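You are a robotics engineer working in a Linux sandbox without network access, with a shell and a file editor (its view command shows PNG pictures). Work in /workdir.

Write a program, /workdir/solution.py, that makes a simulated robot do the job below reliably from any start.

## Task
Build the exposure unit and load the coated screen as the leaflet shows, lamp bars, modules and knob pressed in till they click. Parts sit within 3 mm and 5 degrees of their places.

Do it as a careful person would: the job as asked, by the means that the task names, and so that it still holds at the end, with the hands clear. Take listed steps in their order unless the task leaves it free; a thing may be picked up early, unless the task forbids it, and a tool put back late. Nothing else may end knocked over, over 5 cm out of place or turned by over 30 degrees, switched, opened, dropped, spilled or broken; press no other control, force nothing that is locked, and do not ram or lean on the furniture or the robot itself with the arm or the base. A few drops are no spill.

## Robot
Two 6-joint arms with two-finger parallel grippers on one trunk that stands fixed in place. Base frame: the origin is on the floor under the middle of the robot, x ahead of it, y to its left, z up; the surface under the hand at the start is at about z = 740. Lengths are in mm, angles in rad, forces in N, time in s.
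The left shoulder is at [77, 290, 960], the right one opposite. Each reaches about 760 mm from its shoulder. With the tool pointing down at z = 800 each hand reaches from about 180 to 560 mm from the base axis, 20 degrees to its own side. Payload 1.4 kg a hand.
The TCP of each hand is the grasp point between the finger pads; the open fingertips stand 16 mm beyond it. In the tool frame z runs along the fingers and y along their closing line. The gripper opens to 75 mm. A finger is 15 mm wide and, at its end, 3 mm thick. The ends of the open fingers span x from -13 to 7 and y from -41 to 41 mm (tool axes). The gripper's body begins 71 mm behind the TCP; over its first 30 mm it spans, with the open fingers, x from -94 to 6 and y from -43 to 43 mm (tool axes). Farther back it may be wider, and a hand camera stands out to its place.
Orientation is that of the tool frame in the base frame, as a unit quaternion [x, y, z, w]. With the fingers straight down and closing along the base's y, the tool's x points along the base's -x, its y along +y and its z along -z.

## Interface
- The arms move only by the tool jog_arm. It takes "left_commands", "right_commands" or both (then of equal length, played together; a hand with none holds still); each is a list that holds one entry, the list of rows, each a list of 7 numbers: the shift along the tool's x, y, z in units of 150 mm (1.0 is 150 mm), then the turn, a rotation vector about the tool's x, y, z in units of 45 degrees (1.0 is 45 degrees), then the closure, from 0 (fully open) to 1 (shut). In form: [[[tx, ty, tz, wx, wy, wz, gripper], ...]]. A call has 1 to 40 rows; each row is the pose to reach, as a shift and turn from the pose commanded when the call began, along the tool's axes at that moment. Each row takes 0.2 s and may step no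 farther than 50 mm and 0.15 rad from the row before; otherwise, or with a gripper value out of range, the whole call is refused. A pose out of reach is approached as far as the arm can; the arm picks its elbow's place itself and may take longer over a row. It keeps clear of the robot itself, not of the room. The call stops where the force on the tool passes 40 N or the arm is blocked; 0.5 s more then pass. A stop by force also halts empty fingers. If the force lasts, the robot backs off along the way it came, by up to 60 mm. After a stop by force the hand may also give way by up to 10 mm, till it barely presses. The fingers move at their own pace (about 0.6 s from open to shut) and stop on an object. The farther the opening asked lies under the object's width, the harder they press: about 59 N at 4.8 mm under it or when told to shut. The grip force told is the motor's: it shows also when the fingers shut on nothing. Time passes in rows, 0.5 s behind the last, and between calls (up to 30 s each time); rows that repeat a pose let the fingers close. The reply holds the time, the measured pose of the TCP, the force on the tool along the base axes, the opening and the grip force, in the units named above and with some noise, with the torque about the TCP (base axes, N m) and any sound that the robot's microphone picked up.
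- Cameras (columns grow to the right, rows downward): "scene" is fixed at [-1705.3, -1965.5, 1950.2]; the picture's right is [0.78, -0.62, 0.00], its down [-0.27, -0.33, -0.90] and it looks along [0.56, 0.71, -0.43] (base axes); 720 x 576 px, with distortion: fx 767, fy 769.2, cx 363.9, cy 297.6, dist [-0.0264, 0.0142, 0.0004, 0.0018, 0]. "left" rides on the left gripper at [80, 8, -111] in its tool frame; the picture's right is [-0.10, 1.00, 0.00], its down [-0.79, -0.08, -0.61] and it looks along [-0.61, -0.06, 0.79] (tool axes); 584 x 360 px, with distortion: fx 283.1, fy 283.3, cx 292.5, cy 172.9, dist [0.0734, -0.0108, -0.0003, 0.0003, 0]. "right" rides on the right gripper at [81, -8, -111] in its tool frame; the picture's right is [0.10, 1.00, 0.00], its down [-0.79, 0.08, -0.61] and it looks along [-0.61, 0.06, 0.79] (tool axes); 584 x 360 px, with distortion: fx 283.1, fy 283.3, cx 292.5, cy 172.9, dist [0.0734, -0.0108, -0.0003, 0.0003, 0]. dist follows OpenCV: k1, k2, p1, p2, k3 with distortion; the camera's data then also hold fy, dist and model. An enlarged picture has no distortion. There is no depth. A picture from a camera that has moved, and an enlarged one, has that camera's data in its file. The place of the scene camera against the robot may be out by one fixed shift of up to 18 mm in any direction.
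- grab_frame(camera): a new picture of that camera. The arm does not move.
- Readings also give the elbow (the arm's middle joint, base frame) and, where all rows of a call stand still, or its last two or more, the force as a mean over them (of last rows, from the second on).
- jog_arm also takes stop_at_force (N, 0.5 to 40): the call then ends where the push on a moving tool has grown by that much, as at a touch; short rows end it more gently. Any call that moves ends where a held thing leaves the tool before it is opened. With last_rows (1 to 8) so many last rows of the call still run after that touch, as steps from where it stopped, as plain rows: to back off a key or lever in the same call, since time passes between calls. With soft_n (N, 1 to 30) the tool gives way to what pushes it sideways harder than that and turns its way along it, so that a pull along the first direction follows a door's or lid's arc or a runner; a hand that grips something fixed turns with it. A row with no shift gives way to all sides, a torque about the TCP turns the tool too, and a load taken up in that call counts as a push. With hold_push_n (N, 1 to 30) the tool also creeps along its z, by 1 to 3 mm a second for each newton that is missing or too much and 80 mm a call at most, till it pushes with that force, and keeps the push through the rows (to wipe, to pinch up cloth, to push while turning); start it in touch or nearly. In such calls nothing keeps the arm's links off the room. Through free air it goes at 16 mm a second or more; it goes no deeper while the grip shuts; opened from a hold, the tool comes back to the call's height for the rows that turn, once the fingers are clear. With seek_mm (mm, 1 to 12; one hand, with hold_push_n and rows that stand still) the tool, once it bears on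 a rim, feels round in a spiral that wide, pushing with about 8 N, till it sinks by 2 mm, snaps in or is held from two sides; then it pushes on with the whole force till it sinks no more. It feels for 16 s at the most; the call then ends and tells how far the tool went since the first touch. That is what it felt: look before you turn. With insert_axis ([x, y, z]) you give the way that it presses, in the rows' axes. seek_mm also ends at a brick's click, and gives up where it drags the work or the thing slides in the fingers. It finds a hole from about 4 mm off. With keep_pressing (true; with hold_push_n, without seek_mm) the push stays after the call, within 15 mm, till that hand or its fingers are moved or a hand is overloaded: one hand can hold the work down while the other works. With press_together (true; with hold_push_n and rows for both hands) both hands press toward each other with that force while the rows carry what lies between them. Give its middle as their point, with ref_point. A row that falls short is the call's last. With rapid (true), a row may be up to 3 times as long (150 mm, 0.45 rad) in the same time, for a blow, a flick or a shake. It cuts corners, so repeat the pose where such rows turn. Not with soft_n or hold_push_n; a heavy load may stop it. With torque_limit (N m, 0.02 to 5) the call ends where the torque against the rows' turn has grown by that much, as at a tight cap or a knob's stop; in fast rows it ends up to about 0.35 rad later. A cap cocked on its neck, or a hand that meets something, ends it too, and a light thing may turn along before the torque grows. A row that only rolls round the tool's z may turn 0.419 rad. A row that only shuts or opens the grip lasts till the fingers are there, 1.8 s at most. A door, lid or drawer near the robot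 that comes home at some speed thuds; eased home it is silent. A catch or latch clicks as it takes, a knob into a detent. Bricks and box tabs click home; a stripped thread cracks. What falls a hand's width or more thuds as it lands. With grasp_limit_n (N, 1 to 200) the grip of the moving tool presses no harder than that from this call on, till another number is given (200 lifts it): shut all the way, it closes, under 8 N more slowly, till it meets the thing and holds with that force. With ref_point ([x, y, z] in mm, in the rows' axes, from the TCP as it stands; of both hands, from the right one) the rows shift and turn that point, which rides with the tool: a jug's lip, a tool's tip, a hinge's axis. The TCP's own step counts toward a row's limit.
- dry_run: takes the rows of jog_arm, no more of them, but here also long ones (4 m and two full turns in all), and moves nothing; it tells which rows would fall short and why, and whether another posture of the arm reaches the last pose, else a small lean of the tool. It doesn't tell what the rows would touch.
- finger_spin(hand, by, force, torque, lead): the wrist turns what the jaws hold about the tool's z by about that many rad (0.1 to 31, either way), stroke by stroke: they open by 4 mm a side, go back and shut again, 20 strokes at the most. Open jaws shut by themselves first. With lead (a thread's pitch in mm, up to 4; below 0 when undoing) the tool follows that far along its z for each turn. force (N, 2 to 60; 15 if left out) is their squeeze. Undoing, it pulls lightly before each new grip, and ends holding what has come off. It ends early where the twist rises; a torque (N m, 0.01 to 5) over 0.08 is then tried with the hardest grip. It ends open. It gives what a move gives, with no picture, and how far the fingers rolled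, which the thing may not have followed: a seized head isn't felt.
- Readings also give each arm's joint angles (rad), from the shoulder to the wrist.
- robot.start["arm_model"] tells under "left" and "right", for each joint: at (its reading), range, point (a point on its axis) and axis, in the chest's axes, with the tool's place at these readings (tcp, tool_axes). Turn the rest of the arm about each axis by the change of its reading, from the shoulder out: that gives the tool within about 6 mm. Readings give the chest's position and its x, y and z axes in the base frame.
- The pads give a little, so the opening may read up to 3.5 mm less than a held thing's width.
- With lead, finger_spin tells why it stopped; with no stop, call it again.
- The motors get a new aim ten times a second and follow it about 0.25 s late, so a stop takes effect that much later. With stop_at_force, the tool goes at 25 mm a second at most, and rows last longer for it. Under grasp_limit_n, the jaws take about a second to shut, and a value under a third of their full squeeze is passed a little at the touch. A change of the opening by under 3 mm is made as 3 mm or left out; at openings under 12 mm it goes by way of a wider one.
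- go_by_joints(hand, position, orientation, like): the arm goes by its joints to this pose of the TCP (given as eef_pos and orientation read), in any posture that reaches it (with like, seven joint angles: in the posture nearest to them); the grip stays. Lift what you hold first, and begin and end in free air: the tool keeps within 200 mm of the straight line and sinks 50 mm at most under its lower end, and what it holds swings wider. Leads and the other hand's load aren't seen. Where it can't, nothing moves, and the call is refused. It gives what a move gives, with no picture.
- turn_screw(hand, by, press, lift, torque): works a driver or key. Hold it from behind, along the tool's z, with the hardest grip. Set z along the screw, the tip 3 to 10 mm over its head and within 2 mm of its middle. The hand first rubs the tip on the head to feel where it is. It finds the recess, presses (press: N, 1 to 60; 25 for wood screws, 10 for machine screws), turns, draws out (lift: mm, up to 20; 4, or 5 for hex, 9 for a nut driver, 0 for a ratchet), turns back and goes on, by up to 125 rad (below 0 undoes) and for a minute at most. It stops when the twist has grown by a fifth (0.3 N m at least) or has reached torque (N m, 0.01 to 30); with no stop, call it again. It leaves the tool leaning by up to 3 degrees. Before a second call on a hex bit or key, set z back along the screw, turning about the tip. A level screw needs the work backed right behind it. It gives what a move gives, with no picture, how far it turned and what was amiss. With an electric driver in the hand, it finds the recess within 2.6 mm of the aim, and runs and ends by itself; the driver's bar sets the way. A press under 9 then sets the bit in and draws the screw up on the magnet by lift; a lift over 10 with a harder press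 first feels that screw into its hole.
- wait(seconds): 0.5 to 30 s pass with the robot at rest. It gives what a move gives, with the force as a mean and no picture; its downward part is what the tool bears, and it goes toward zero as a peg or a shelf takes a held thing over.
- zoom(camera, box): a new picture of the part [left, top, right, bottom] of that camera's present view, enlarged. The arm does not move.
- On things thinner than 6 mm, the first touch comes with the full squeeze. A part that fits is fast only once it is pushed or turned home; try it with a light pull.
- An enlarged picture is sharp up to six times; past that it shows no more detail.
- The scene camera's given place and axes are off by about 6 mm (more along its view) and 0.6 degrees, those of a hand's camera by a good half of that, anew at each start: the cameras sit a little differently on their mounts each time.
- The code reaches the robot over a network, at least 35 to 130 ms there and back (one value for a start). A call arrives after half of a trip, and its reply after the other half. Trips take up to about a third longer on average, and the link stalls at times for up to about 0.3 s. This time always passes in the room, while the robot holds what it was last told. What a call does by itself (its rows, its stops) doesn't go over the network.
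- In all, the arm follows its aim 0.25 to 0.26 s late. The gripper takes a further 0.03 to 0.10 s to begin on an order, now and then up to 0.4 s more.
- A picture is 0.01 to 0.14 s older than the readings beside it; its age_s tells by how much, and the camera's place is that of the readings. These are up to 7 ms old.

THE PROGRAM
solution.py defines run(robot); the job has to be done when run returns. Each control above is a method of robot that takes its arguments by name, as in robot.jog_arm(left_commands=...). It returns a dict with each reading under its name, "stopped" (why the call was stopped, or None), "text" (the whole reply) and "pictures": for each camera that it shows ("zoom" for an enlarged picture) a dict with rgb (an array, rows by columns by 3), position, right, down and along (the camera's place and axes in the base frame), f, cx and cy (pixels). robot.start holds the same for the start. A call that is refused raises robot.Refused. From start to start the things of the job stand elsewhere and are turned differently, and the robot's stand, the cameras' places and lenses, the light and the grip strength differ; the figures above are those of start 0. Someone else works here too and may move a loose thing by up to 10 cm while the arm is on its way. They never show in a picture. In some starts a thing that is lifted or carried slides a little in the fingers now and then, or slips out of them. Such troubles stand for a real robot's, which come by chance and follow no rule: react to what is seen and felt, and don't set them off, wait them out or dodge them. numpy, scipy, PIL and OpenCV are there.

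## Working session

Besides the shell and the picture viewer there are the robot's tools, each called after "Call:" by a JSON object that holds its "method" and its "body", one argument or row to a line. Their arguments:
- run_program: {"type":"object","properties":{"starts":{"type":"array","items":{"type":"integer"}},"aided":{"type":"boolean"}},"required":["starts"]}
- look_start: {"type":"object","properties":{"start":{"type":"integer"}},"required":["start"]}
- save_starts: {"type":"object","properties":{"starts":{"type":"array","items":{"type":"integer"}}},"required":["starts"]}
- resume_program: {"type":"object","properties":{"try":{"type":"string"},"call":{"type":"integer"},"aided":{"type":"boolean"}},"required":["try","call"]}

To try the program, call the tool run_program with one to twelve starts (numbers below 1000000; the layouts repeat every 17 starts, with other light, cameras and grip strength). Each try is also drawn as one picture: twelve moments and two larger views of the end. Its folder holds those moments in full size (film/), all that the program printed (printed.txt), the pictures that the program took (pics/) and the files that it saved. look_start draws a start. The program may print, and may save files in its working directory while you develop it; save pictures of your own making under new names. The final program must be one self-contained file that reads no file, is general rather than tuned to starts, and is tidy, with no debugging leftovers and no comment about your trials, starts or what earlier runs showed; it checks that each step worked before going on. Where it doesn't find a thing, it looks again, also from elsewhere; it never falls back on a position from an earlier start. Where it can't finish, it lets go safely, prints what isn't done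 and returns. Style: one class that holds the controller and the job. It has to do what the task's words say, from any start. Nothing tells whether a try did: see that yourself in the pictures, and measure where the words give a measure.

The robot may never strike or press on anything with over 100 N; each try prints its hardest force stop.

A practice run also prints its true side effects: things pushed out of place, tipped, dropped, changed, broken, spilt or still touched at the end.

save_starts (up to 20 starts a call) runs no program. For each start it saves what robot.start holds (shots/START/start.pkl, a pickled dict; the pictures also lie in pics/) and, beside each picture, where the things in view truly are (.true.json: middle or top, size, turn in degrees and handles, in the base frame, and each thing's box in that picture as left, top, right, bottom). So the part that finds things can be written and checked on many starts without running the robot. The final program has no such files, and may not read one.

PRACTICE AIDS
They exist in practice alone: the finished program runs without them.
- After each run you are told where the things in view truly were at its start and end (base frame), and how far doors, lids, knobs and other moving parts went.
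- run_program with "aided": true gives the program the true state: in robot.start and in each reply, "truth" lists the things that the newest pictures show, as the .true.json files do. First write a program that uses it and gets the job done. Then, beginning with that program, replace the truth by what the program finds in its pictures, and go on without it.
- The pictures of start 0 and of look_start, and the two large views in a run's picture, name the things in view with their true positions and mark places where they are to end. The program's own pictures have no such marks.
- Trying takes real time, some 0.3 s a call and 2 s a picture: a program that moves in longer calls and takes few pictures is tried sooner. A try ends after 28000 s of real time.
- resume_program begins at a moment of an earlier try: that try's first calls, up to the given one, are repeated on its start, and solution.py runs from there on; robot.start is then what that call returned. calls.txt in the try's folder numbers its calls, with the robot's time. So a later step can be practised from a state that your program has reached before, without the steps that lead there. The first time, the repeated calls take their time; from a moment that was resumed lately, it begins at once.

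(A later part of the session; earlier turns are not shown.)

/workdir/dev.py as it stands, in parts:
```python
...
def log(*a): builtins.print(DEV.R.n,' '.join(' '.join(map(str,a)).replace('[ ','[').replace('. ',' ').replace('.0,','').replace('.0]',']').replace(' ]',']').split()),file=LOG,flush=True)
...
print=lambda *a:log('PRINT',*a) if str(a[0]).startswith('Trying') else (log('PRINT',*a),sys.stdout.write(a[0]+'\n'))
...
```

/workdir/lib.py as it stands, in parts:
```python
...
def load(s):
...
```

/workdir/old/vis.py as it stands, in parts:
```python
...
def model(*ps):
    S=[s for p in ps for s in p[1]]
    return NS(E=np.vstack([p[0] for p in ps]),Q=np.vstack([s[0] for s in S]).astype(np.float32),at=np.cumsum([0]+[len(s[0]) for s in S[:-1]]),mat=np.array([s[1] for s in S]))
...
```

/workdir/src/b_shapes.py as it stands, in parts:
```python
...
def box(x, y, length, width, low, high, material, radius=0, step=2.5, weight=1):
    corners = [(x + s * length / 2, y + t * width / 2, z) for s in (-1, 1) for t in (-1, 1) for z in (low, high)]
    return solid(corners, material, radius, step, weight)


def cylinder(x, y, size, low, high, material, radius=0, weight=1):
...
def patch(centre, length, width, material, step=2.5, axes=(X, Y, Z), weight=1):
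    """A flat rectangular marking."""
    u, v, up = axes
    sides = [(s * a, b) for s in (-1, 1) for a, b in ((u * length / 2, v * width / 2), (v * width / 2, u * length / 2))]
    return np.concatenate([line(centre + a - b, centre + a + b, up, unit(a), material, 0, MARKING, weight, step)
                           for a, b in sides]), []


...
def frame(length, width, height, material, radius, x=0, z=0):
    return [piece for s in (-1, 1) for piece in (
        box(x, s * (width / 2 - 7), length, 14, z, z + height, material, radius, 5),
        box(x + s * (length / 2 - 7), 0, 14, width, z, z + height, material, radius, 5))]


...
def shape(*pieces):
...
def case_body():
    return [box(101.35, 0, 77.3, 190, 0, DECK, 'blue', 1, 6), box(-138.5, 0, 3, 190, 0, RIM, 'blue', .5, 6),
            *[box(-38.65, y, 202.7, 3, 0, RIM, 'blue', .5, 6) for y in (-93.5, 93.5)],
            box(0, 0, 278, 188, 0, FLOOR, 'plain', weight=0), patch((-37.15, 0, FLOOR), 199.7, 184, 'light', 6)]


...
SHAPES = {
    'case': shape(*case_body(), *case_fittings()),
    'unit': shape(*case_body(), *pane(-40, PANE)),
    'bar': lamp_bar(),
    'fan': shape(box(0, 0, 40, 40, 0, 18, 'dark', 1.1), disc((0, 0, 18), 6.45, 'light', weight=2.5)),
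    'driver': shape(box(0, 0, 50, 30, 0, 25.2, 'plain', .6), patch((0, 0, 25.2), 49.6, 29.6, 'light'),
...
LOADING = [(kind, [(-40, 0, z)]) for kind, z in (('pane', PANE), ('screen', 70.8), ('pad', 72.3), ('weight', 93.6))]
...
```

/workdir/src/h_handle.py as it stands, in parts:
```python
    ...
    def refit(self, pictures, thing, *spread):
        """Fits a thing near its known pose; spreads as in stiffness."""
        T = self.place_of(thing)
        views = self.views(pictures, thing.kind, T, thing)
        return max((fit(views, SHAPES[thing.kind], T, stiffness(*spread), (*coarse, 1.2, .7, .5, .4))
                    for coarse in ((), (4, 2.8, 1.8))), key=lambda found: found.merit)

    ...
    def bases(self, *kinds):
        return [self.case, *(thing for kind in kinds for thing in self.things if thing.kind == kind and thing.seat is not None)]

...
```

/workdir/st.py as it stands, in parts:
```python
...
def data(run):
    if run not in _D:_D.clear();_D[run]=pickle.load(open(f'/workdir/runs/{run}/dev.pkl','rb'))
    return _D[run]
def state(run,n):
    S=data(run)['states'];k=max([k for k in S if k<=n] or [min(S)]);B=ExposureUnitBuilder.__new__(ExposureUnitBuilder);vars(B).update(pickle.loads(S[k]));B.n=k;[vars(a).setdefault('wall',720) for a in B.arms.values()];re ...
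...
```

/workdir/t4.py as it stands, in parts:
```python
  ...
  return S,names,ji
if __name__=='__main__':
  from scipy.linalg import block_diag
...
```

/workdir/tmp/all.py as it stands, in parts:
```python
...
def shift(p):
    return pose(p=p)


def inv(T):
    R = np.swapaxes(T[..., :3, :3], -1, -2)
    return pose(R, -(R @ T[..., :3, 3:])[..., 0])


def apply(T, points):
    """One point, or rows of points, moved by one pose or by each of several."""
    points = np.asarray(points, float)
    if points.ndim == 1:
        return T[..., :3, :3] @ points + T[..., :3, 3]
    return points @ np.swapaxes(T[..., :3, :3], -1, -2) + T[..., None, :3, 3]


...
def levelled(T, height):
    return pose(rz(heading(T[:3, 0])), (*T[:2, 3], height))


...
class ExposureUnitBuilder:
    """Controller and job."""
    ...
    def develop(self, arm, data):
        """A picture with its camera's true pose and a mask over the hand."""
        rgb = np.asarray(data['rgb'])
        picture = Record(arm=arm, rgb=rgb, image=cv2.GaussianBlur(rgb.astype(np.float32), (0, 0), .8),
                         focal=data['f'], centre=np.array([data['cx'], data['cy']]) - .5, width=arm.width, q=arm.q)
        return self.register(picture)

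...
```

```bash
cd /workdir && cat src/f_move.py dev.py st.py mk.sh lg.sh
```

```text
    # ------------------------------------------------------------ moving

    def obstacles(self, *skip):
        heights = self.surface(*skip)
        near = widened(heights, 2)
        wide = widened(near, 4)
        return Record(heights=heights, near=near, wide=wide, far=widened(wide, 10))

    @staticmethod
    def leeway(arm, q):
        """How far the joints are from their limits and the elbow from stretching, in rad."""
        return np.minimum(np.minimum(q - arm.links.range[:, 0], arm.links.range[:, 1] - q).min(-1), q[..., 2] + .95)

    @staticmethod
    def within_reach(arm, q):
        low, high = (arm.links.range + [.02, -.02]).T
        return np.clip(q, np.r_[low[:2], -1.15, low[3:]], high)

    @staticmethod
    def clearance(arm, T, heights):
        """Room in mm that the hand's bulk has over a surface and beside the robot, the parked arm and the wall."""
        bulk = apply(T, BULK)
        x, y = bulk[..., 0], bulk[..., 1] * SIDE[arm.name]
        beside = np.min([x - 172, np.hypot(x - 60, y - 300) - 90, arm.wall - y, np.hypot(x - 130, y + 400) - 200], axis=(0, -1))
        forearm = arm.wall - 85 - apply(T, arm.links.wrist)[..., 1] * SIDE[arm.name]
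        return np.min([headroom(heights, bulk) - 3, 3 * beside, 3 * forearm], axis=0)

    def play(self, arm, path, openings=None, trim=None, push=None):
        """Sends joint angles as rows, led by a trim and by what a steadily changing push needs.

        A call that is cut short is a setback."""
        path, trim = np.array(path), arm.trim if trim is None else trim
        pushes = np.linspace(arm.push, arm.push if push is None else push, len(path) + 1)[1:]
        poses = forward(arm.links, self.within_reach(arm, path + trim + strain(arm.links, path, pushes, arm.point)))
        openings = np.broadcast_to(arm.opening if openings is None else openings, len(poses))
        while len(poses):
            steps = inv(arm.command) @ poses[:40]
            turns = rotvec(steps[:, :3, :3])
            count = max(1, np.cumprod(norm(turns, axis=1) < 2).sum())
            rows = np.c_[steps[:, :3, 3] / 150, turns / (45 * DEG), np.clip(1 - openings[:40] / 75, 0, 1)][:count]
            reply = self.call('jog_arm', **{arm.name + '_commands': [rows.tolist()]})
            self.take_readings(reply)
            arm.command, arm.opening = poses[count - 1], openings[count - 1]
            if reply['stopped'] or 'out of reach' in reply['text']:
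                self.rebase(arm)
                arm.astray, reason = True, reply['stopped'] or 'out of reach'
                if not arm.opening or 'left the tool' not in reason:
                    raise Setback(f'the {arm.name} arm was stopped ({reason})')
            else:
                poses, openings = poses[count:], openings[count:]
        arm.aim, arm.trim, arm.push = self.within_reach(arm, path[-1]), trim, pushes[-1]

    @staticmethod
    def sweep(arm, start, end, stride=40):
        """Evenly spaced joint angles, eased in at the end, that keep within the limits of a row."""
        poses = forward(arm.links, np.linspace(start, end, 21))
        steps = inv(poses[:-1]) @ poses[1:]
        count = 20 * max(norm(steps[:, :3, 3], axis=1).max() / stride, norm(rotvec(steps[:, :3, :3]), axis=1).max() / .12)
        share = np.cumsum([.5, *[1] * int(count), .5])
        return start + (end - start) * (share / share[-1])[:, None]

    def slide(self, arm, T, stride=12, push=None):
        """Moves the fingers along a straight line."""
        start = tool_pose(arm, arm.aim)
        step = difference(T, start)
        count = 1 + int(max(norm(step[:3]) / stride, norm(step[3:]) / .08))
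        path = readings_for(arm, np.array([nudged(start, step * (k + 1) / count, (0, 0, 0)) for k in range(count)]))
        self.play(arm, path, push=push)

    def step(self, arm, move, stride=12, push=None):
        self.slide(arm, shift(move) @ tool_pose(arm, arm.aim), stride, push)

    def bear(self, arm, push):
        """Stays where the hand has got to and pushes there with this force."""
        rows = 2 + int(max(norm(push - arm.push) / 2, np.abs(arm.q - arm.aim).max() / .03))
        self.play(arm, np.linspace(arm.aim, arm.q, rows + 1)[1:], trim=np.zeros(6), push=push)

    def settle(self, arm, T):
        """Goes to T nearby so that friction holds each joint back as it will on the way down from there."""
        q = readings_for(arm, T)
        if self.leeway(arm, q) < -.1:
            raise Setback(f'the {arm.name} arm does not reach')
        lead = LAG * np.where(readings_for(arm, shift(-10 * Z) @ T) - q < -LAG, -1, 1)
        self.play(arm, [*self.sweep(arm, arm.aim, q - 2.5 * lead, 12), *(q - k * lead for k in (2.5, 1, .4, 0))], trim=.6 * lead)

    def travel(self, arm, goal):
        """Goes to joint angles through free air; away from both ends it stays above anything that may stand loose."""
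        obstacles, routes = self.obstacles(), []

        def raised(q, height):
            lifted = q + np.array([0, -1, 0, 1, 0, 0]) * height / norm(forward(arm.links, q)[:2, 3] - arm.links.base[:2])
            return self.within_reach(arm, lifted)

        for first, last in sorted(np.ndindex(5, 5), key=sum):
            stops = [arm.aim, *(raised(q, 35 * k) for q, k in ((arm.aim, first), (goal, last)) if k), goal]
            poses = tool_pose(arm, np.vstack([np.linspace(a, b, 30) for a, b in zip(stops, stops[1:])]))
            points = fingers_at(poses, max(arm.width, arm.opening))
            if arm.held:
                points = np.hstack([points, apply(poses @ arm.grasp, SHAPES[arm.held.kind].edges['point'][::3])])
            away = norm(poses[:, None, :2, 3] - poses[[0, -1], :2, 3], axis=2).min(1)
            room = np.min([self.clearance(arm, poses, obstacles.far), 3 * (points[..., 0].min(1) - 125),
                           np.where(away < 3, 99, headroom(obstacles.far, points)),
                           np.where(away < 35, 99, points[..., 2].min(1) - TABLE - 72)], axis=0)
            routes.append(((np.minimum(away, 22) - room).max(), stops))
            if routes[-1][0] <= 0:
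                break
        stops = min(routes, key=lambda route: route[0])[1]
        path = [*np.vstack([self.sweep(arm, a, b, 25 if arm.held else 40) for a, b in zip(stops, stops[1:])]), goal]
        self.play(arm, path, trim=np.zeros(6))
        if arm.astray and not arm.held:
            arm.astray = False
            self.take_readings(self.call('go_by_joints', hand=arm.name, position=arm.command[:3, 3].tolist(), like=arm.angles,
                                         orientation=Rotation.from_matrix(arm.command[:3, :3]).as_quat().tolist()))

    def approach(self, arm, T):
        self.travel(arm, readings_for(arm, shift(10 * Z) @ T))
        self.settle(arm, T)

    @staticmethod
    def polar(arm, bearing, reach, height, lean=0):
        """Joint angles for the fingers pointing down, at a bearing toward the arm's own side."""
        swing = rz(bearing * SIDE[arm.name])
        return joints(arm.links, pose(swing @ ry(-lean) @ DOWN, np.r_[arm.links.base[:2], height] + reach * swing @ X))

    def park(self, arm):
        goal = self.polar(arm, 35, 250, 960)
        if np.abs(goal - arm.aim).max() > .05:
            self.travel(arm, goal)

    def call_up(self, arm):
        """Gives an arm the bench to itself."""
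        for other in self.arms.values():
            if other is not arm:
                self.park(other)

    def set_opening(self, arm, opening, rows=3):
        self.play(arm, [arm.aim] * (rows + 1), np.r_[np.linspace(arm.width, opening, rows + 1)[1:], opening])

    # ------------------------------------------------------------ first look round

    def lookouts(self, arm, point):
        """Safe postures from which the camera has a point in its free field."""
        q = self.chance.uniform([-1.2, -.4, -.8, -.55, -.45, -1.7], [1.2, 1, 1, .15, .45, 1.7], (40000, 6))
        q[:, 3] -= q[:, 1] + q[:, 2]
        q = np.vstack([arm.aim, q[self.leeway(arm, q) > .08]])
        T = tool_pose(arm, q)
        camera = T @ arm.eye
        seen = apply(inv(camera), point)
        ray, slope = unit(camera[:, :3, 3] - point), seen[:, :2] / np.maximum(seen[:, 2:], 1)
        good = np.flatnonzero((T[:, 2, 3] > 850) & (T[:, 2, 3] < 1000) & (ray[:, 2] > .5) & (np.abs(slope[:, 0]) < .7)
                              & (np.abs(slope[:, 1] + .28) < .16))
        heights = self.obstacles().far
        good = good[np.minimum(self.clearance(arm, T[good], heights), headroom(heights, fingers_at(T[good], 75))) > 35]
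        return Record(q=q[good], ray=ray[good], slope=slope[good], distance=norm(seen[good], axis=1))

    def sweep_bench(self, arm):
        """Wide pictures of the arm's half of the bench, then of the case from postures that differ widely."""
        pictures, case = [], None
        arm.opening = 0
        for bearing, reach in ((20, 235), (-10, 235), (-42, 250), (-35, 390), (-8, 390), (18, 390)):
            bearing, lean = (bearing, reach / 30 - 8) + self.chance.uniform(-3, 3, 2) * self.setbacks
            goal = self.polar(arm, bearing, reach, 1000 - reach / 6, lean)
            self.play(arm, [*self.sweep(arm, arm.aim, goal), goal])
            pictures.append(self.snap(arm))
        for picture in pictures[::-1] * 2:
            if not getattr(picture, 'sighting', None):
                found = self.sight_case(picture, case)
                case = case if found is None else found
        return pictures

    def calibrate(self, arm):
        point = apply(self.case.T, SHAPES['case'].centre)
        posts = self.lookouts(arm, point)
        worth = (np.abs(posts.slope[:, 0]) < .3) * (posts.distance > 240) * posts.ray[:, 2] / posts.distance
        chosen = [worth.argmax()]
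        for _ in range(6):
            apart = norm((posts.q[:, None] - posts.q[chosen]) * [1.5, 1, 1, 1, 1.3, .6], axis=2).min(1)
            chosen.append((apart * worth).argmax())
        pictures, arm.opening = [], 75
        for q in sorted(posts.q[chosen], key=lambda q: q[5]):
            self.travel(arm, q)
            pictures.append(self.snap(arm, point, 140))
            self.sight_case(pictures[-1], self.case.T)
        self.solve_eye(arm, pictures)
        return pictures

    def survey(self):
        for arm in self.arms.values():
            self.play(arm, self.sweep(arm, arm.aim, self.polar(arm, 35, 250, 960)))
        wide, close = [], []
        for arm in self.arms.values():
            wide += self.sweep_bench(arm)
            self.play(arm, self.sweep(arm, arm.aim, self.polar(arm, 35, 250, 960)))
        if not any(picture.sighting for picture in wide):
            raise Setback('the case is not in view')
        self.solve_arms(wide)
        self.find_fixtures(wide)
        for arm in self.arms.values():
            self.call_up(arm)
            close += self.calibrate(arm)
        self.solve_arms(wide + close)
        self.find_fixtures(wide)
        return wide



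# ---- dev only
import pickle,time,traceback,sys,os,functools
np.set_printoptions(precision=2,suppress=True,linewidth=170)
KIND={'exposure unit case':'case','lamp bar':'bar','cooling fan':'fan','lamp driver':'driver','timer knob':'knob','switch module':'switch','corner post':'post','framed glass pane':'pane','coated screen':'screen','pressure pad':'pad','ring weight':'weight'}
LOG=open('log.txt','w');DEV=Record(R=None,B=None,depth=0,shots=[],states={})
import builtins
def log(*a): builtins.print(DEV.R.n,' '.join(' '.join(map(str,a)).replace('[ ','[').replace('. ',' ').replace('.0,','').replace('.0]',']').replace(' ]',']').split()),file=LOG,flush=True)
def tilt(T): return np.degrees(np.arccos(np.clip(T[2,2],-1,1)))
def pdesc(T,kind=None): return '%s y%.1f T%.1f'%((apply(T,SHAPES[kind].centre) if kind else T[:3,3]).round(1),heading(T[:3,0]),tilt(T))
def d6(A,B,p=(0,0,0)): return (difference(A,B,p)*[1,1,1,57.3,57.3,57.3]).round(1)
class Rec:
    def __init__(s,r): s.r=r;s.start=r.start;s.Refused=r.Refused;s.n=0;s.t=0;s.truth=[]
    def __getattr__(s,name):
        def f(**k):
            s.n+=1;r=getattr(s.r,name)(**k);s.t=r.get('time_s',s.t);s.truth=r.get('truth',s.truth)
            if name!='zoom':
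                s.last=r;x=[l for l in r['text'].split('\n') if not l.startswith(('left','right','chest','time','stops so far'))]
                if x:log('   >>',x)
            elif 'heard' in r['text']:log('>>zoom',r['text'][-60:])
            return r
        return f
def truth(kind,p):
    t=min([t for t in DEV.R.truth if KIND.get(t['name'])==kind],key=lambda t:norm(p-t['centre']),default=None)
    return '' if t is None else 'true %s y%d T%d'%(t['centre'],t['yaw'],t['tilt'])
def shot(tag,f):
    for m in f.matches: DEV.shots.append((DEV.R.n,tag,m.picture.n,m.pixels.astype(np.float32),m.crisp.astype(np.float16)))
PICS={}
def hook(name,before=None,after=None):
    f=getattr(ExposureUnitBuilder,name)
    def g(s,*a,**k):
        if before:before(s,*a,**k)
        DEV.depth+=1
        try:r=f(s,*a,**k)
        except Setback as e:
            if not getattr(e,'seen',0):log('SETBACK in',name,e);e.seen=1
            raise
        finally:DEV.depth-=1
        if after:after(s,r,*a,**k)
        return r
    setattr(ExposureUnitBuilder,name,g)
def st(x): T=x['tool'];return '%s@%s tilt%d ask%d m%d'%(HANDS[x['arm']][0],T[:3,3].round().astype(int),180-tilt(T),np.degrees(np.arcsin(abs(T[2,1]))),x['margin'])
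def keep(s,*a,**k):
    if not any(arm.held for arm in s.arms.values()): DEV.states[DEV.R.n]=pickle.dumps({k:v for k,v in vars(s).items() if k!='robot'});log('-- state')
def snapped(s,p,*a,**k): p.n=DEV.R.n;PICS[p.n]=(cv2.imencode('.jpg',p.rgb[...,::-1],[1,97])[1],p.arm.name,p.q,p.width,p.focal,p.centre)
def held(s,arm): return (d6(s.place_of(arm.held),DEV.goal) if getattr(DEV,'goal',None) is not None else pdesc(s.place_of(arm.held)),truth(arm.held.kind,s.place_of(arm.held)[:3,3])) if arm.held else (tool_pose(arm,arm.q)[:3,3],)
hook('snap',None,snapped)
hook('fit_one',keep);hook('line_up',None,lambda s,*a:log('lined'));hook('shift_case',lambda s,g:(keep(s),log('move_case',pdesc(s.case.T),'->',pdesc(g))))
hook('inspect',None,lambda s,f,kind,T:(log('inspect',kind,'%.2f'%f.score,pdesc(f.T,kind),truth(kind,f.T[:3,3])),shot('inspect '+kind,f)))
hook('find_case',None,lambda s,r:log('case',pdesc(s.case.T),truth('case',X)))
hook('choose',None,lambda s,P,*a:log('plan',P.thing.kind,'%.1f'%P.cost,st(P.pick),'->',st(P.put),'' if P.seat is not None else 'STAGE'))
hook('refit',None,lambda s,f,p,t,*a:(setattr(DEV,'rs',f.score),((t is s.case or t.seat is not None) and f.score>.65 and abs(d6(f.T,s.place_of(t))).max()<3) or log('refit',t.kind,'%.2f n%d'%(f.score,f.sought),d6(f.T,s.place_of(t),SHAPES[t.kind].centre)),shot(t.kind,f)))
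def rel(kind,p):
    c=[t for t in DEV.R.truth if KIND.get(t['name'])=='case'];ts=[t for t in DEV.R.truth if KIND.get(t['name'])==kind]
    return min([((rz(-c[0]['yaw'])@np.subtract(t['centre'],c[0]['centre']))[:2]-p[:2]).round(1) for t in ts],key=norm) if c and ts else '?'
hook('check_seated',None,lambda s,r,t,seat:log('stack' if s.case.kind=='unit' else 'check',*['%s %s true %s'%(o.kind,(o.seat-seat)[:2+(o is t),3].round(1),rel(o.kind,seat[:,3])) for o in s.bases('screen','pad','weight')[1:] or [t]],'%.2f'%DEV.rs))
hook('correct',lambda s,arm,m,p:arm.held or log('correct',(m*[1,1,1,57.3,57.3,57.3]).round(1)))
hook('grip',lambda s,*a:setattr(DEV,'goal',None),lambda s,r,arm,t,*a:log('picked',t.kind,'w',arm.width,'sag',d6(tool_pose(arm,arm.q),tool_pose(arm,arm.aim))))
def mg(s,r,arm,ps,grounded=False):
    p=ps[-1];T=tool_pose(arm,p.q)@r;f=fit(s.views([p],arm.held.kind,T,arm.held),SHAPES[arm.held.kind],T,stiffness(*[.01]*6),(.4,));shot('held',f);d=d6(r,arm.grasp,apply(inv(arm.grasp),PADS))
    if grounded or abs(d).max()>.45 or f.score<.6 or len(ps)>1:log('grasp%d %.2f n%d'%(len(ps),f.score,f.sought),d)
hook('fit_grasp',None,mg)
hook('sight_seat',None,lambda s,g,arm,*a:(setattr(DEV,'goal',g),arm.held and log('see %.2f'%DEV.rs,*held(s,arm))))
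hook('bear',None,lambda s,r,arm,F:log('bear %.0f'%F[2],*held(s,arm),'F',DEV.R.last[arm.name+'_ft_force'][2]))
for n in('insert','set_down','find_again','travel'):hook(n,None if n=='travel' else functools.partial(lambda n,s,*a:log(n),n))
print=lambda *a:log('PRINT',*a) if str(a[0]).startswith('Trying') else (log('PRINT',*a),sys.stdout.write(a[0]+'\n'))
def dev_run(robot,job):
    R=DEV.R=Rec(robot);t=time.process_time();B=DEV.B=ExposureUnitBuilder.__new__(ExposureUnitBuilder)
    try:
        if 'RESUME' in globals():
            run_dir,n=RESUME;vars(B).update(pickle.loads(pickle.load(open(f'/workdir/runs/{run_dir}/dev.pkl','rb'))['states'][n]));B.robot=R;R.n=n;[vars(a).setdefault('wall',720) for a in B.arms.values()]
        else:B.__init__(R)
        job(B)
    except Exception: traceback.print_exc(file=sys.stdout);traceback.print_exc(file=LOG)
    log('end; cpu %.0f'%(time.process_time()-t));pickle.dump(dict(shots=DEV.shots,pics=PICS,states=DEV.states),open('dev.pkl','wb'))
def run(robot): dev_run(robot,globals().get('JOB',lambda B:B.run()))
"""load a dev state offline: B=state(run,call)"""
import glob,pickle,sys,types,numpy as np
G=globals();exec(compile(''.join(open(f).read() for f in sorted(glob.glob('/workdir/src/*.py'))),'all','exec'),G)
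np.set_printoptions(precision=2,suppress=True,linewidth=170)
_D={}
def data(run):
    if run not in _D:_D.clear();_D[run]=pickle.load(open(f'/workdir/runs/{run}/dev.pkl','rb'))
    return _D[run]
def state(run,n):
    S=data(run)['states'];k=max([k for k in S if k<=n] or [min(S)]);B=ExposureUnitBuilder.__new__(ExposureUnitBuilder);vars(B).update(pickle.loads(S[k]));B.n=k;[vars(a).setdefault('wall',720) for a in B.arms.values()];return B
def pic(B,run,n):
    j,h,q,w,f,c=data(run)['pics'][n];arm=B.arms[h];arm.q,arm.width=q,w
    p=B.develop(arm,dict(rgb=cv2.imdecode(j,1)[...,::-1],f=f,cx=c[0]+.5,cy=c[1]+.5));p.n=n;return p
def tilt(T): return np.degrees(np.arccos(np.clip(T[2,2],-1,1)))
def pd(T,kind=None): return '%s y%.0f T%.0f'%((apply(T,SHAPES[kind].centre) if kind else T[:3,3]).round().astype(int),heading(T[:3,0]),tilt(T))
def sd(x): T=x['tool'];return '%s@%s t%d ask%d m%d'%(HANDS[x['arm']][0],T[:3,3].round().astype(int),180-tilt(T),np.degrees(np.arcsin(abs(T[2,1]))),x['margin'])
def pl(P): return 'none' if not np.isfinite(P.cost) else '%s %.1f %s -> %s %s'%(P.thing.kind,P.cost,sd(P.pick),sd(P.put),'' if P.seat is not None else 'STAGE')
def top(B,name='m.png'):
    h=B.surface();im=cv2.applyColorMap(np.clip((h-738)*3,0,255).astype(np.uint8),cv2.COLORMAP_TURBO)[40:340,130:770][::-1,::-1];return im
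#!/bin/bash
# mk.sh [run_dir call 'job expr']
cd /workdir; cat src/*.py dev.py > solution.py
[ -n "$1" ] && printf "RESUME=('%s',%s)\nJOB=lambda B:(%s)\n" "$1" "$2" "$3" >> solution.py
python3 - <<'P'
import ast,builtins
t=ast.parse(open('/workdir/solution.py').read())
d={n.id for n in ast.walk(t) if isinstance(n,ast.Name) and not isinstance(n.ctx,ast.Load)}|{n.name for n in ast.walk(t) if isinstance(n,(ast.FunctionDef,ast.ClassDef,ast.ExceptHandler))}|{n.arg for n in ast.walk(t) if isinstance(n,ast.arg)}|{(n.asname or n.name).split('.')[0] for n in ast.walk(t) if isinstance(n,ast.alias)}|set(dir(builtins))|{'RESUME'}
u={n.id for n in ast.walk(t) if isinstance(n,ast.Name)}-d
a={n.attr for n in ast.walk(t) if isinstance(n,ast.Attribute) and getattr(n.value,'id',0)=='self'}-d-{n.attr for n in ast.walk(t) if isinstance(n,ast.Attribute) and isinstance(n.ctx,ast.Store)}
if u|a:print('UNDEFINED',u|a)
P
#!/bin/bash
# lg.sh RUN first last [width]
awk -v a=$2 -v b=$3 '$1>=a&&$1<=b' /workdir/runs/$1/log.txt | grep -v " state\| insert$\|PRINT\|lined" | sed 's/true //' | cut -c1-${4:-105}
```

```bash
cd /workdir && grep -h " stack " runs/026_*/log.txt | cut -c1-170 | head -80
```

```text
958 stack screen [-0.4 -0.7 0] true [-0 -0.3] 0.98
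1022 stack screen [-0.4 -0.3] true [-0 -0.3] pad [0.7 0.8 0] true [1 0.7] 0.87
1092 stack screen [-1.4 -0.6] true [-0 -0.3] pad [-0.3 -0.7] true [1 0.7] weight [-1.5 -0.5 0] true [1 0.7] 1.00
1116 stack screen [0.2 -0.6] true [0 0.7] pad [0.4 1] true [1 1.7] weight [0.8 1.1 0] true [1 1.7] 0.90
955 stack screen [-0.2 -1.1 0] true [-2 -0.3] 0.99
1045 stack screen [0.5 -0.1] true [-1 -0.3] pad [0.6 -0.4 0] true [-1 -0.3] 0.91
1131 stack screen [-0.2 0.1] true [-1 -0.3] pad [-0.1 0.1] true [-1 -0.3] weight [-0.8 1.3 0] true [-1 0.7] 0.98
1155 stack screen [0.3 0.2] true [-1 0.7] pad [1.6 -0.2] true [0 0.7] weight [1.7 -0.8 0] true [-0 -0.3] 0.98
1176 stack screen [-0.2 0.6] true [-1 0.7] pad [1 0.5] true [0 0.7] weight [0.1 0.7 0] true [-0 -0.3] 0.95
1121 stack screen [0.2 -1.8 0] true [1 -2.] 0.93
1145 stack screen [0.4 0.8 0] true [1 1.] 0.96
1195 stack screen [1.5 0.4] true [1 1.] pad [1.4 0.4 0] true [1 0.] 0.74
1242 stack screen [2.6 2.1] true [1 1.] pad [0.5 0.4] true [1 0.] weight [-1 -0.2 0] true [0 0.] 0.95
751 stack screen [-1.5 -0.7 0] true [-0 0.1] 0.98
775 stack screen [-0.7 0.2 0] true [0 1.1] 0.94
842 stack screen [-1 0.8] true [0 1.1] pad [-0.4 0.7 0] true [0 1.1] 0.88
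690 stack screen [0.2 0.1 0] true [1.5 -0.7] 0.92
768 stack screen [0.1 0.6] true [1.5 -0.7] pad [-0.5 1.1 0] true [0.2 1.1] 0.87
810 stack screen [-0 -2.6] true [0.6 -0.9] pad [-0.7 -0.7] true [1.5 -0.7] weight [-1.5 -2.5 0] true [1.5 -0.7] 0.91
836 stack screen [-0.8 1.6] true [0.6 -0.9] pad [0.3 0.2] true [2.5 -0.5] weight [-1.1 -1.6 0] true [1.4 0.3] 0.96
862 stack screen [-1.4 -2.8] true [0.6 -0.9] pad [-2 -1.1] true [2.3 0.5] weight [-1.4 -0.7 0] true [1.2 1.3] 0.97
933 stack screen [0.9 0.1] true [0.6 -0.9] pad [0.8 0.2] true [2.3 0.5] weight [0.7 0.6 0] true [1.5 -0.7] 0.93
886 stack screen [-0.6 -0.4 0] true [0 1.] 0.94
950 stack screen [-0.2 -1.2] true [0 1.] pad [0.6 -0.1 0] true [1 1.] 0.94
996 stack screen [-0.1 0.3] true [0 1.] pad [0.7 0.2] true [2 1.] weight [-0.4 0 0] true [1 1.] 1.00
786 stack screen [0.2 -1.4 0] true [1 -1.] 0.91
887 stack screen [1.5 -0.9] true [3 -1.] pad [-1 -1 0.] true [0 -0.] 0.95
959 stack screen [1.2 -1.4] true [3 -1.] pad [-0.8 -0.7] true [0 -0.] weight [-0 -0.9 0] true [1 -0.] 1.00
1230 stack screen [0 -2.1 0] true [-1 -0.3] 0.97
1251 stack screen [-2 0.7 0] true [-1 1.7] 0.87
1280 stack screen [-1.3 -2.1 0] true [-0 -0.3] 0.95
1359 stack screen [0.8 0.1 0] true [1 1.7] 0.94
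1469 stack screen [0.4 0.1] true [1 1.7] pad [0.1 0.1 0] true [1 1.7] 0.90
1563 stack screen [0.9 0] true [3 0.6] pad [0.8 -1] true [3 0.6] weight [-0.3 -1.1 0] true [2 0.7] 1.00
723 stack screen [-0.2 -1.2 0] true [1 -1.7] 0.90
787 stack screen [-0.2 -2] true [1 -1.7] pad [-0.7 0.5 0] true [1 -0.7] 0.91
839 stack screen [-0.1 -1] true [1 -1.7] pad [1.4 -0.6] true [3 -0.6] weight [0.6 -0.5 0] true [2 -0.7] 0.99
857 stack screen [-0.2 2.1] true [0 -0.7] pad [0.2 0.1] true [2 -0.7] weight [-0.6 -0.4 0] true [1 0.3] 1.00
893 stack screen [0.4 -1 0] true [1 0.] 0.98
957 stack screen [0.5 -0.5] true [1 0.] pad [0.5 -0.1 0] true [1 1.] 0.86
1026 stack screen [0.7 0.6] true [1 2.] pad [1.2 3.6] true [2 5.] weight [0.8 4.1 0] true [2 5.] 0.99
1061 stack screen [0.3 1] true [1 1.] pad [0.9 -0] true [2 0.] weight [-0.3 -1.1 0] true [1 -1.] 0.99
741 stack screen [0 0.7 0] true [0.4 -0.5] 0.97
784 stack screen [0.3 0.5] true [1.4 -0.8] pad [-0.3 -0.1 0] true [0.1 -1.4] 0.91
855 stack screen [-0.9 1.6] true [1.4 -0.8] pad [0.2 -0.2] true [0.1 -1.4] weight [-0.7 0.7 0] true [0.4 -0.5] 0.98
937 stack screen [-0 0.8 0] true [1 1.7] 0.91
1010 stack screen [-0.5 1.4] true [1 1.7] pad [-0.1 0.6 0] true [1 0.7] 0.96
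1061 stack screen [0.2 0.9] true [1 1.7] pad [-0.2 0.2] true [1 0.7] weight [-0.8 -0.9 0] true [1 0.7] 0.99
```

```bash
cd /workdir && ./lg.sh 026_start28 800 960 125
```

```text
801 find_again
808 inspect pad 0.88 [364.2 64.2 772.6] y75.0 T0.0 [367 69 771] y75 T0
808 plan pad 1.3 l@[365 67 798] tilt22 ask0 m16 -> l@[540 147 869] tilt22 ask0 m8
811 refit pad 0.99 n100 [1.5 1.2 0.2 0.5 0.1 0.1]
811 correct [0.6 1.9 1.4 0.5 0.4 0.1]
815 grasp1 1.00 n69 [0.4 -0 0.1 0.1 0.2 0.4]
815 picked pad w 13.8 sag [-0.9 0.5 -2.9 0.1 0.4 0.2]
821 see 1.00 [-1.3 0 30.2 -0.3 -0.1 -0.2] [540 146 873] y93 T0
823 see 1.00 [0.9 0.6 21.9 0.3 0 0.5] [542 147 864] y94 T0
825 see 1.00 [0.4 0.2 20.9 0.2 0.2 0.1] [542 146 863] y93 T0
827 see 1.00 [0.1 0.2 8.4 0.3 0.3 0.3] [542 146 851] y93 T0
828 see 0.99 [0.1 0.3 9.2 0 0.4 -0] [542 146 851] y93 T0
831 see 1.00 [0.3 0.7 0.9 0 0.1 -0] [542 146 843] y93 T0
836 see 1.00 [0.3 -0.5 1.1 -0.1 0.1 -0.2] [542 146 843] y93 T0
842 refit unit 0.98 n180 [-0.8 -3.6 0.5 0 0 -0.4]
842 refit unit 0.97 n177 [-1.9 0.8 3.7 0.2 1.1 0.2]
842 stack screen [-1 0.8] [0 1.1] pad [-0.4 0.7 0] true [0 1.1] 0.88
842 plan weight 5.2 r@[573 -336 772] tilt2 ask2 m16 -> r@[375 9 760] tilt22 ask0 m16 STAGE
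847 refit weight 0.64 n89 [-0.8 0.2 0.6 -0.1 -0.1 0]
847 correct [0.5 0.5 2.3 -0.2 -0.3 -0.1]
851 grasp1 0.76 n64 [1.5 -0.2 0 -0 0.6 -0]
851 picked weight w 47.8 sag [-1.3 -0.3 -2.3 0 0.2 0.1]
853 set_down
855 grasp1 0.95 n63 [-1.8 0.2 1.9 -0.1 -0.4 -0]
859 grasp3 1.00 n63 [-1.8 0.2 2 -0.4 -0.4 -0]
866 find_again
874 inspect weight 0.95 [374.7 6.7 751.9] y-8.0 T0.0 [378 12 751] y99 T0
874 plan weight 1.0 l@[373 6 762] tilt15 ask0 m16 -> l@[541 144 854] tilt14 ask0 m8
878 refit weight 0.97 n88 [1.7 2.7 0.1 -0.1 0.2 -0]
878 correct [2 3.5 1.1 -0.1 0.3 0]
882 grasp1 0.98 n61 [0.1 -0.1 0.1 0.1 -0.3 0.1]
882 picked weight w 47.9 sag [-0.6 0.1 -2.6 -0.1 -0.1 0.1]
890 refit screen 0.82 n147 [-0.9 -2.1 3.6 0 0 -0.3]
890 see 0.82 [1.1 1.3 50.8 -0 -0.2 0.2] [543 145 896] y-18 T0
892 refit screen 0.84 n142 [-1 -2 3.6 0 0 -0.3]
892 see 0.84 [-0.7 0.8 44.7 -0.1 0.1 0.3] [541 145 890] y-18 T0
894 refit screen 0.85 n150 [-1 -1.8 3 0.1 0 -0.4]
894 see 0.85 [0.5 -0.7 47.4 -0.2 0 -0.2] [542 144 893] y-18 T0
896 refit screen 0.85 n149 [-0.9 -2 3.1 0 0.1 -0.3]
896 see 0.85 [0.9 -0.2 47.3 0 -0.1 0.1] [542 144 893] y-18 T0
898 refit screen 0.84 n143 [-0.9 -2.1 3.5 -0 -0 -0.3]
898 see 0.84 [-1.5 0.2 43 -0 0.3 0] [540 144 888] y-18 T0
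900 refit unit 1.00 n65 [1.9 -3.3 1 -0 0.1 0.3]
900 refit screen 0.87 n113 [-1.5 5.4 2.5 -0.6 0.2 -0]
900 see 0.87 [0.7 -1.2 48.5 0.6 -0.4 -0.4] [542 145 893] y-18 T0
902 refit screen 0.83 n142 [-0.9 -2.1 3.4 -0 0 -0.3]
902 see 0.83 [-1.1 0.5 42.3 -0 0.2 0.1] [540 145 888] y-18 T0
904 refit screen 0.83 n124 [-0.8 -1.8 3.2 0.1 0 -0.3]
904 see 0.83 [-0.5 0.8 36.4 -0.2 0.1 0.2] [541 145 882] y-18 T0
905 refit screen 0.92 n106 [0.2 0 3.1 0.1 -0.1 -0.1]
905 refit unit 1.00 n63 [1.4 -7.6 1 0 -0.1 0.4]
905 see 1.00 [-1.2 8.9 38.6 -0.1 0.1 -0.1] [541 145 882] y-18 T0
907 refit screen 0.67 n87 [-1.5 -5.3 1.9 -0.1 0.1 -0.4]
907 refit unit 1.00 n63 [0.6 3.6 0.7 0 -0 0.2]
907 see 1.00 [0.2 8.6 30.1 -0.1 0 0.1] [542 145 873] y-18 T0
909 refit screen 0.84 n63 [-0.2 -4.4 1.8 -0.2 -0 -0.2]
909 refit unit 1.00 n61 [0.4 4.1 0.9 0 -0 0.2]
909 see 1.00 [0.6 7.4 20.9 -0.2 0.1 0.4] [543 144 864] y-18 T0
911 refit screen 0.85 n61 [-0.3 -5.3 2 -0.2 -0 -0.2]
911 refit unit 1.00 n60 [0.3 4.9 1.2 0.1 -0 0.2]
911 see 1.00 [0.9 5.8 12.2 -0.2 0 0.4] [543 143 855] y-18 T0
913 refit screen 0.91 n57 [-0 -6.6 1.8 -0.2 -0 -0.2]
913 see 0.95 [0.3 10 2.4 -0.1 0.2 0.6] [543 140 845] y-17 T0
916 see 0.95 [0.9 10.1 1.5 0.2 0.4 0.7] [543 140 845] y-17 T0
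921 see 0.93 [0.4 9.8 1.6 0.6 0.3 0.8] [543 138 845] y-17 T0
926 see 0.97 [0.2 10.2 1.6 0.8 0.1 1.2] [543 138 845] y-17 T1
931 refit unit 1.00 n53 [-0.1 5.9 0.1 0 0 0.3]
931 see 1.00 [0.5 5 1.8 1.3 0.2 1.3] [543 138 845] y-17 T1
936 refit screen 0.98 n52 [-0 -6.8 0.9 -0.1 -0 -0.3]
936 refit unit 1.00 n54 [-0.1 5.8 0.1 0 0 0.3]
936 see 1.00 [0.5 5 1.8 1.6 0.2 1.7] [543 138 845] y-16 T1
941 refit screen 0.98 n53 [0.5 -5.6 1.4 -0.2 -0 -0.3]
941 see 0.97 [0.5 8.8 1.8 1.9 0.1 1.8] [544 137 845] y-17 T1
946 refit screen 0.98 n53 [-0 -3.4 1.2 -0.1 -0 -0.4]
946 see 0.95 [0.7 8.5 1.7 2.1 -0 2] [544 137 845] y-16 T1
956 refit unit 0.72 n166 [-1.3 7.5 1.1 0 0.8 0.2]
956 refit unit 0.58 n165 [-0.9 -8.1 2.9 0.7 -0.5 1]
956 refit screen 0.69 n298 [2.2 -4.4 1.6 1.6 4.3 0.7]
956 refit pad 0.61 n241 [-5 5.8 9.5 3.5 -1.1 -0.7]
956 refit weight 0.48 n184 [-7.4 3.2 13 -3.9 -0.6 5]
956 SETBACK in check_seated the weight does not sit in its place
958 case [539.2 81.9 740] y-88.2 T0.0 [543 106 759] y-87 T0
958 find_again
```

```bash
cd /workdir && python3 show.py 026_start28 831,890,905,913 2 0.8
```

```text
(no output)
```

View /workdir/m.png

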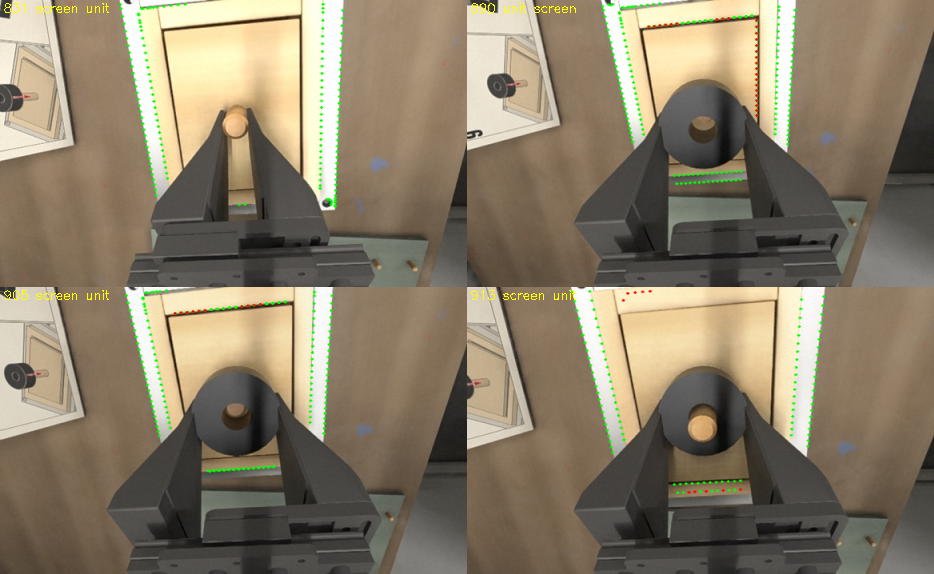

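```bash
cd /workdir && grep -H " check pane" runs/02[56]_*/log.txt | sed 's/runs.//;s/.log.txt//' | cut -c1-90; grep -h " check post" runs/02[56]_*/log.txt | tr -d '[]' | awk '{a+=$4;b+=$5;c+=$8;d+=$9;n++}END{print "posts meas",a/n,b/n,"true",c/n,d/n,n}'
```

```text
025_start17:889 check pane [-0.1 0.8 0] true [-0 1.3] 0.94
025_start18:885 check pane [0.5 -0.1 0] true [1 -0.7] 0.97
025_start20:668 check pane [-1.5 0.9 0] true [-1.1 0.9] 0.96
025_start21:658 check pane [-1.3 0.9 0] true [-1 0.7] 0.99
025_start22:1173 check pane [-0.6 0.3 0] true [-1 -0.3] 0.83
025_start23:769 check pane [-0.1 0.2 0] true [1 0.] 0.96
025_start25:1081 check pane [0.6 0.6 0] true [1 1.] 0.97
025_start26:826 check pane [0.8 0.9 0] true [1 1.] 0.97
025_start28:719 check pane [-0.3 0.7 0] true [0 1.8] 0.99
025_start30:850 check pane [0.9 -0.2 0] true [1.4 -0.8] 0.95
025_start32:713 check pane [1.2 -0.6 0] true [1 -1.] 0.97
025_start33:709 check pane [0.1 0.4 0] true [-0 1.5] 0.97
026_start19:930 check pane [0.8 0.3 0] true [1 0.7] 0.99
026_start24:908 check pane [-1.4 0.6 0] true [-1 0.7] 0.92
026_start27:1087 check pane [-0.1 1.5 0] true [1 0.] 0.98
026_start28:714 check pane [1.1 0.8 0] true [1 1.] 0.99
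026_start29:663 check pane [0.8 -0.8 0] true [1.5 -0.7] 0.96
026_start31:827 check pane [0.9 0.8 0] true [1 1.] 0.99
026_start32:744 check pane [1.2 0.2 0] true [1 -0.] 0.96
026_start39:1168 check pane [1.3 1.6 0] true [1 1.7] 0.99
026_start40:694 check pane [0.8 1 0] true [1 -0.7] 0.95
026_start42:854 check pane [0.8 0.4 0] true [1 1.] 0.98
026_start47:690 check pane [0.8 -0.9 0] true [0.1 -1.4] 0.99
026_start50:900 check pane [0.5 0.7 0] true [1 0.7] 0.97
posts meas -0.0333333 0.0541667 true -0.157292 -0.0875 96
```

```bash
cd /workdir && grep -n "'unit'\|case.kind" src/*.py dev.py | cut -c1-170; cat ed.py; cat > t17.py <<'E'
from st import *
import re
def cases():
    for d in sorted(glob.glob('runs/02[56]_*')):
        run=d[5:]
        for l in open(d+'/log.txt'):
            if ' stack ' in l and '?' not in l:
                n=int(l.split()[0]);tr={k:np.array(list(map(float,v.split()))) for k,v in re.findall(r'(\w+) \[[^\]]*\] true \[([^\]]*)\]',l)}
                if max(map(norm,tr.values()))>7:continue
                B=state(run,n-1);ns=sorted(k for k in data(run)['pics'] if k<=n)[-2:]
                for k,pl_ in LOADING[1:]:
                    for t in B.things:
                        if t.kind==k and k in tr:t.seat=shift(pl_[0])
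                yield run,n,B,[data(run)['pics'][k] for k in ns],tr
pickle.dump([(r,n,vars(B),p,t) for r,n,B,p,t in cases()],open('tmp/stack.pkl','wb'))
E
python3 t17.py; ls -la tmp/stack.pkl; python3 show.py 026_start29,807-810,833-836 2 0.8 2>/dev/null || python3 show.py 026_start29 807-810,833-836 2 0.8
```

```text
src/b_shapes.py:160:    'unit': shape(*case_body(), *pane(-40, PANE)),
src/d_core.py:102:            found = fit([(picture, hiders, inv(picture.T))], SHAPES[self.case.kind if seated else 'case'], T,
src/h_handle.py:118:        radius = max(norm(SHAPES[thing.kind].size[:2]) / 2 + 45, 120 * (self.case.kind == 'unit'))
src/h_handle.py:208:            elif self.case.kind != 'unit':
src/h_handle.py:229:        aside, proud = 7 if self.case.kind == 'unit' else 3, 6 if thing.kind in ('pad', 'weight') else 3
src/h_handle.py:241:            if self.case.kind != 'unit' or worst < 1.5 + .3 * attempt or attempt == 4:
src/h_handle.py:422:        self.case.kind = 'unit'
dev.py:57:hook('check_seated',None,lambda s,r,t,seat:log('stack' if s.case.kind=='unit' else 'check',*['%s %s true %s'%(o.kind,(o.seat-seat)[:2+(o is t),3].round(1),rel(o
"""dev: exact replacement helper"""
def sub(f,a,b):
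    f='/workdir/src/'+f if '/' not in f else f;s=open(f).read();assert s.count(a)==1,(f,s.count(a),a);open(f,'w').write(s.replace(a,b))
def cut(f,a,z,b=''):
    """replace from a up to (not including) z"""
    f='/workdir/src/'+f if '/' not in f else f;s=open(f).read();assert s.count(a)==1,(f,s.count(a),a);i=s.index(a);j=s.index(z,i+1) if z else len(s);open(f,'w').write(s[:i]+b+s[j:])
-rw-r--r-- 1 agent agent 16551172 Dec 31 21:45 tmp/stack.pkl
```

View /workdir/m.png

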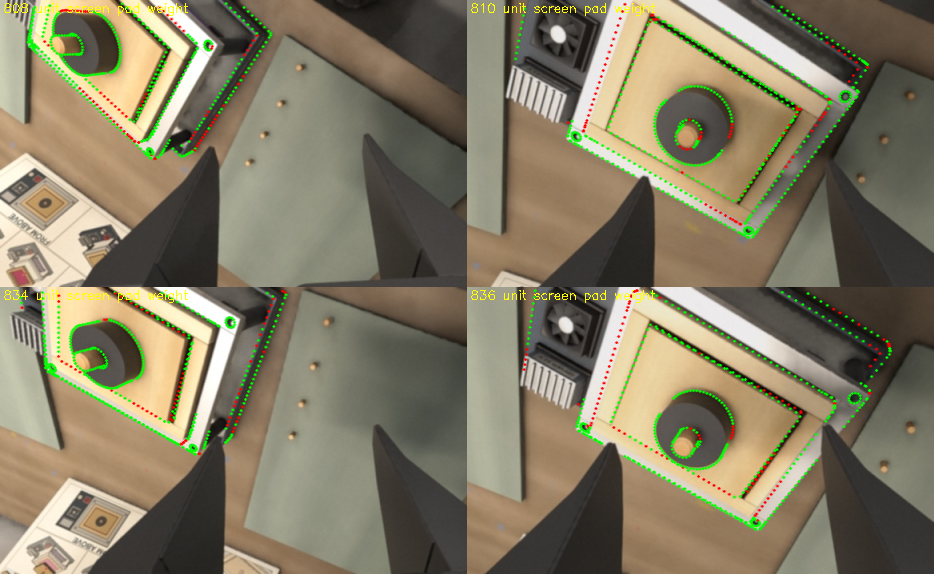

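```bash
cd /workdir && cat > t18.py <<'E'
from st import *
import st,copy
C=pickle.load(open('tmp/stack.pkl','rb'))
def placed(model,T):
    e=model.edges.copy();e['point']=apply(T,e['point'])
    for n in('along','face','other'):e[n]=e[n]@T[:3,:3].T
    return e,[Record(planes=b.planes@inv(T),corners=apply(T,b.corners),material=b.material) for b in model.bodies]
S0=dict(SHAPES)
def test(name,base='both',scr=None,pad=None,spread=(3,3,3,1.5,1.5,3),reg=(6,6,3,.7,.7,2)):
    E={k:[] for k in('screen','pad','weight')};Zs={k:[] for k in E}
    for run,n,v,P,tr in C:
        B=ExposureUnitBuilder.__new__(ExposureUnitBuilder);vars(B).update(copy.deepcopy(v));SHAPES.update(S0)
        if scr:SHAPES['screen']=scr
        if pad:SHAPES['pad']=pad
        ps=[]
        for j,h,q,w,f,c in P:
            arm=B.arms[h];arm.q,arm.width=q,w;ps.append(B.develop(arm,dict(rgb=cv2.imdecode(j,1)[...,::-1],f=f,cx=c[0]+.5,cy=c[1]+.5)))
        pn=B.bases('pane')[1]
        if base=='both':SHAPES['unit']=shape(*case_body(),placed(SHAPES['pane'],pn.seat))
        for p in ps:
            f=B.refit([p],B.case,*reg);p.T=B.case.T@inv(f.T)@p.T
        if base=='pane':
            SHAPES['unit']=shape(placed(SHAPES['pane'],pn.seat))
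            for p in ps:
                f=B.refit([p],B.case,2,2,2,.3,.3,1);p.T=B.case.T@inv(f.T)@p.T
        for o in B.bases('screen','pad','weight')[1:]:
            f=B.refit(ps,o,*spread);T=inv(B.case.T)@f.T;Zs[o.kind].append(T[2,3]-o.seat[2,3]);o.seat=levelled(T,o.seat[2,3])
            E[o.kind].append(apply(T,SHAPES[o.kind].centre)[:2]-[-40,0]-tr[o.kind])
    print(name,*['| %s m%s s%s mx%.1f z%.1f'%(k,np.mean(e,0).round(1),np.std(e,0).round(2),norm(e,axis=1).max(),np.median(Zs[k])) for k,e in E.items()],flush=True)
def scr(m,r=1.5):return shape(*frame(154,124,18,m,r),box(0,0,150,120,0,.8,'purple',weight=0),patch((0,0,.8),126,96,'purple',5))
def pad(m,w=1):return shape(box(0,0,120,90,0,16.2,'dark',0,5,w),box(0,0,120,90,16.2,20.7,m,.7,5),cylinder(0,0,7.3,20.7,62,'steel',1.5))
if __name__=='__main__':exec(sys.argv[1])
E
export OMP_NUM_THREADS=1 OPENBLAS_NUM_THREADS=1
(python3 t18.py "test('old','nom');test('both');test('pane','pane')" & python3 t18.py "F=(3,3,.2,.1,.1,2);test('flat',spread=F);test('gold',scr=scr('gold'),spread=F);test('gold2',scr=scr('gold'),pad=pad('gold'),spread=F);test('gold2free',scr=scr('gold'),pad=pad('gold'))"; wait)
```

```text
old | screen m[-0.6 -0.2] s[1.06 1.28] mx5.4 z0.6 | pad m[-0.6 -0.3] s[1.33 1.1 ] mx4.7 z0.9 | weight m[-0.9 -0.3] s[1.14 0.95] mx3.3 z0.6
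flat | screen m[-0.1  0.3] s[1.01 1.13] mx9.2 z0.2 | pad m[-0.2  0.2] s[0.72 0.74] mx2.5 z0.4 | weight m[-0.7  0. ] s[0.78 0.91] mx3.4 z0.3
both | screen m[-0.3  0.2] s[0.84 1.16] mx6.2 z0.7 | pad m[-0.3  0.1] s[1.08 1.18] mx7.0 z1.0 | weight m[-0.7 -0. ] s[0.72 0.99] mx3.6 z0.7
gold | screen m[-0.2  0.3] s[0.59 1.43] mx12.1 z0.2 | pad m[-0.2  0.2] s[0.73 0.77] mx2.6 z0.4 | weight m[-0.7  0. ] s[0.78 0.92] mx3.4 z0.3
gold2 | screen m[-0.2  0.3] s[0.59 1.43] mx12.1 z0.2 | pad m[-1.  -1.3] s[1.91 2.07] mx7.4 z0.0 | weight m[-0.7  0. ] s[0.77 0.92] mx3.3 z0.3
pane | screen m[-0.2  0.2] s[0.77 1.22] mx6.4 z0.4 | pad m[-0.2  0. ] s[1.05 1.05] mx7.9 z1.1 | weight m[-0.5 -0.1] s[0.44 0.71] mx2.1 z0.7
gold2free | screen m[-0.3  0.2] s[0.95 1.03] mx3.4 z0.4 | pad m[-1.1 -1.5] s[2.15 2.54] mx9.5 z2.0 | weight m[-0.7 -0. ] s[0.73 1.02] mx3.5 z0.7
```

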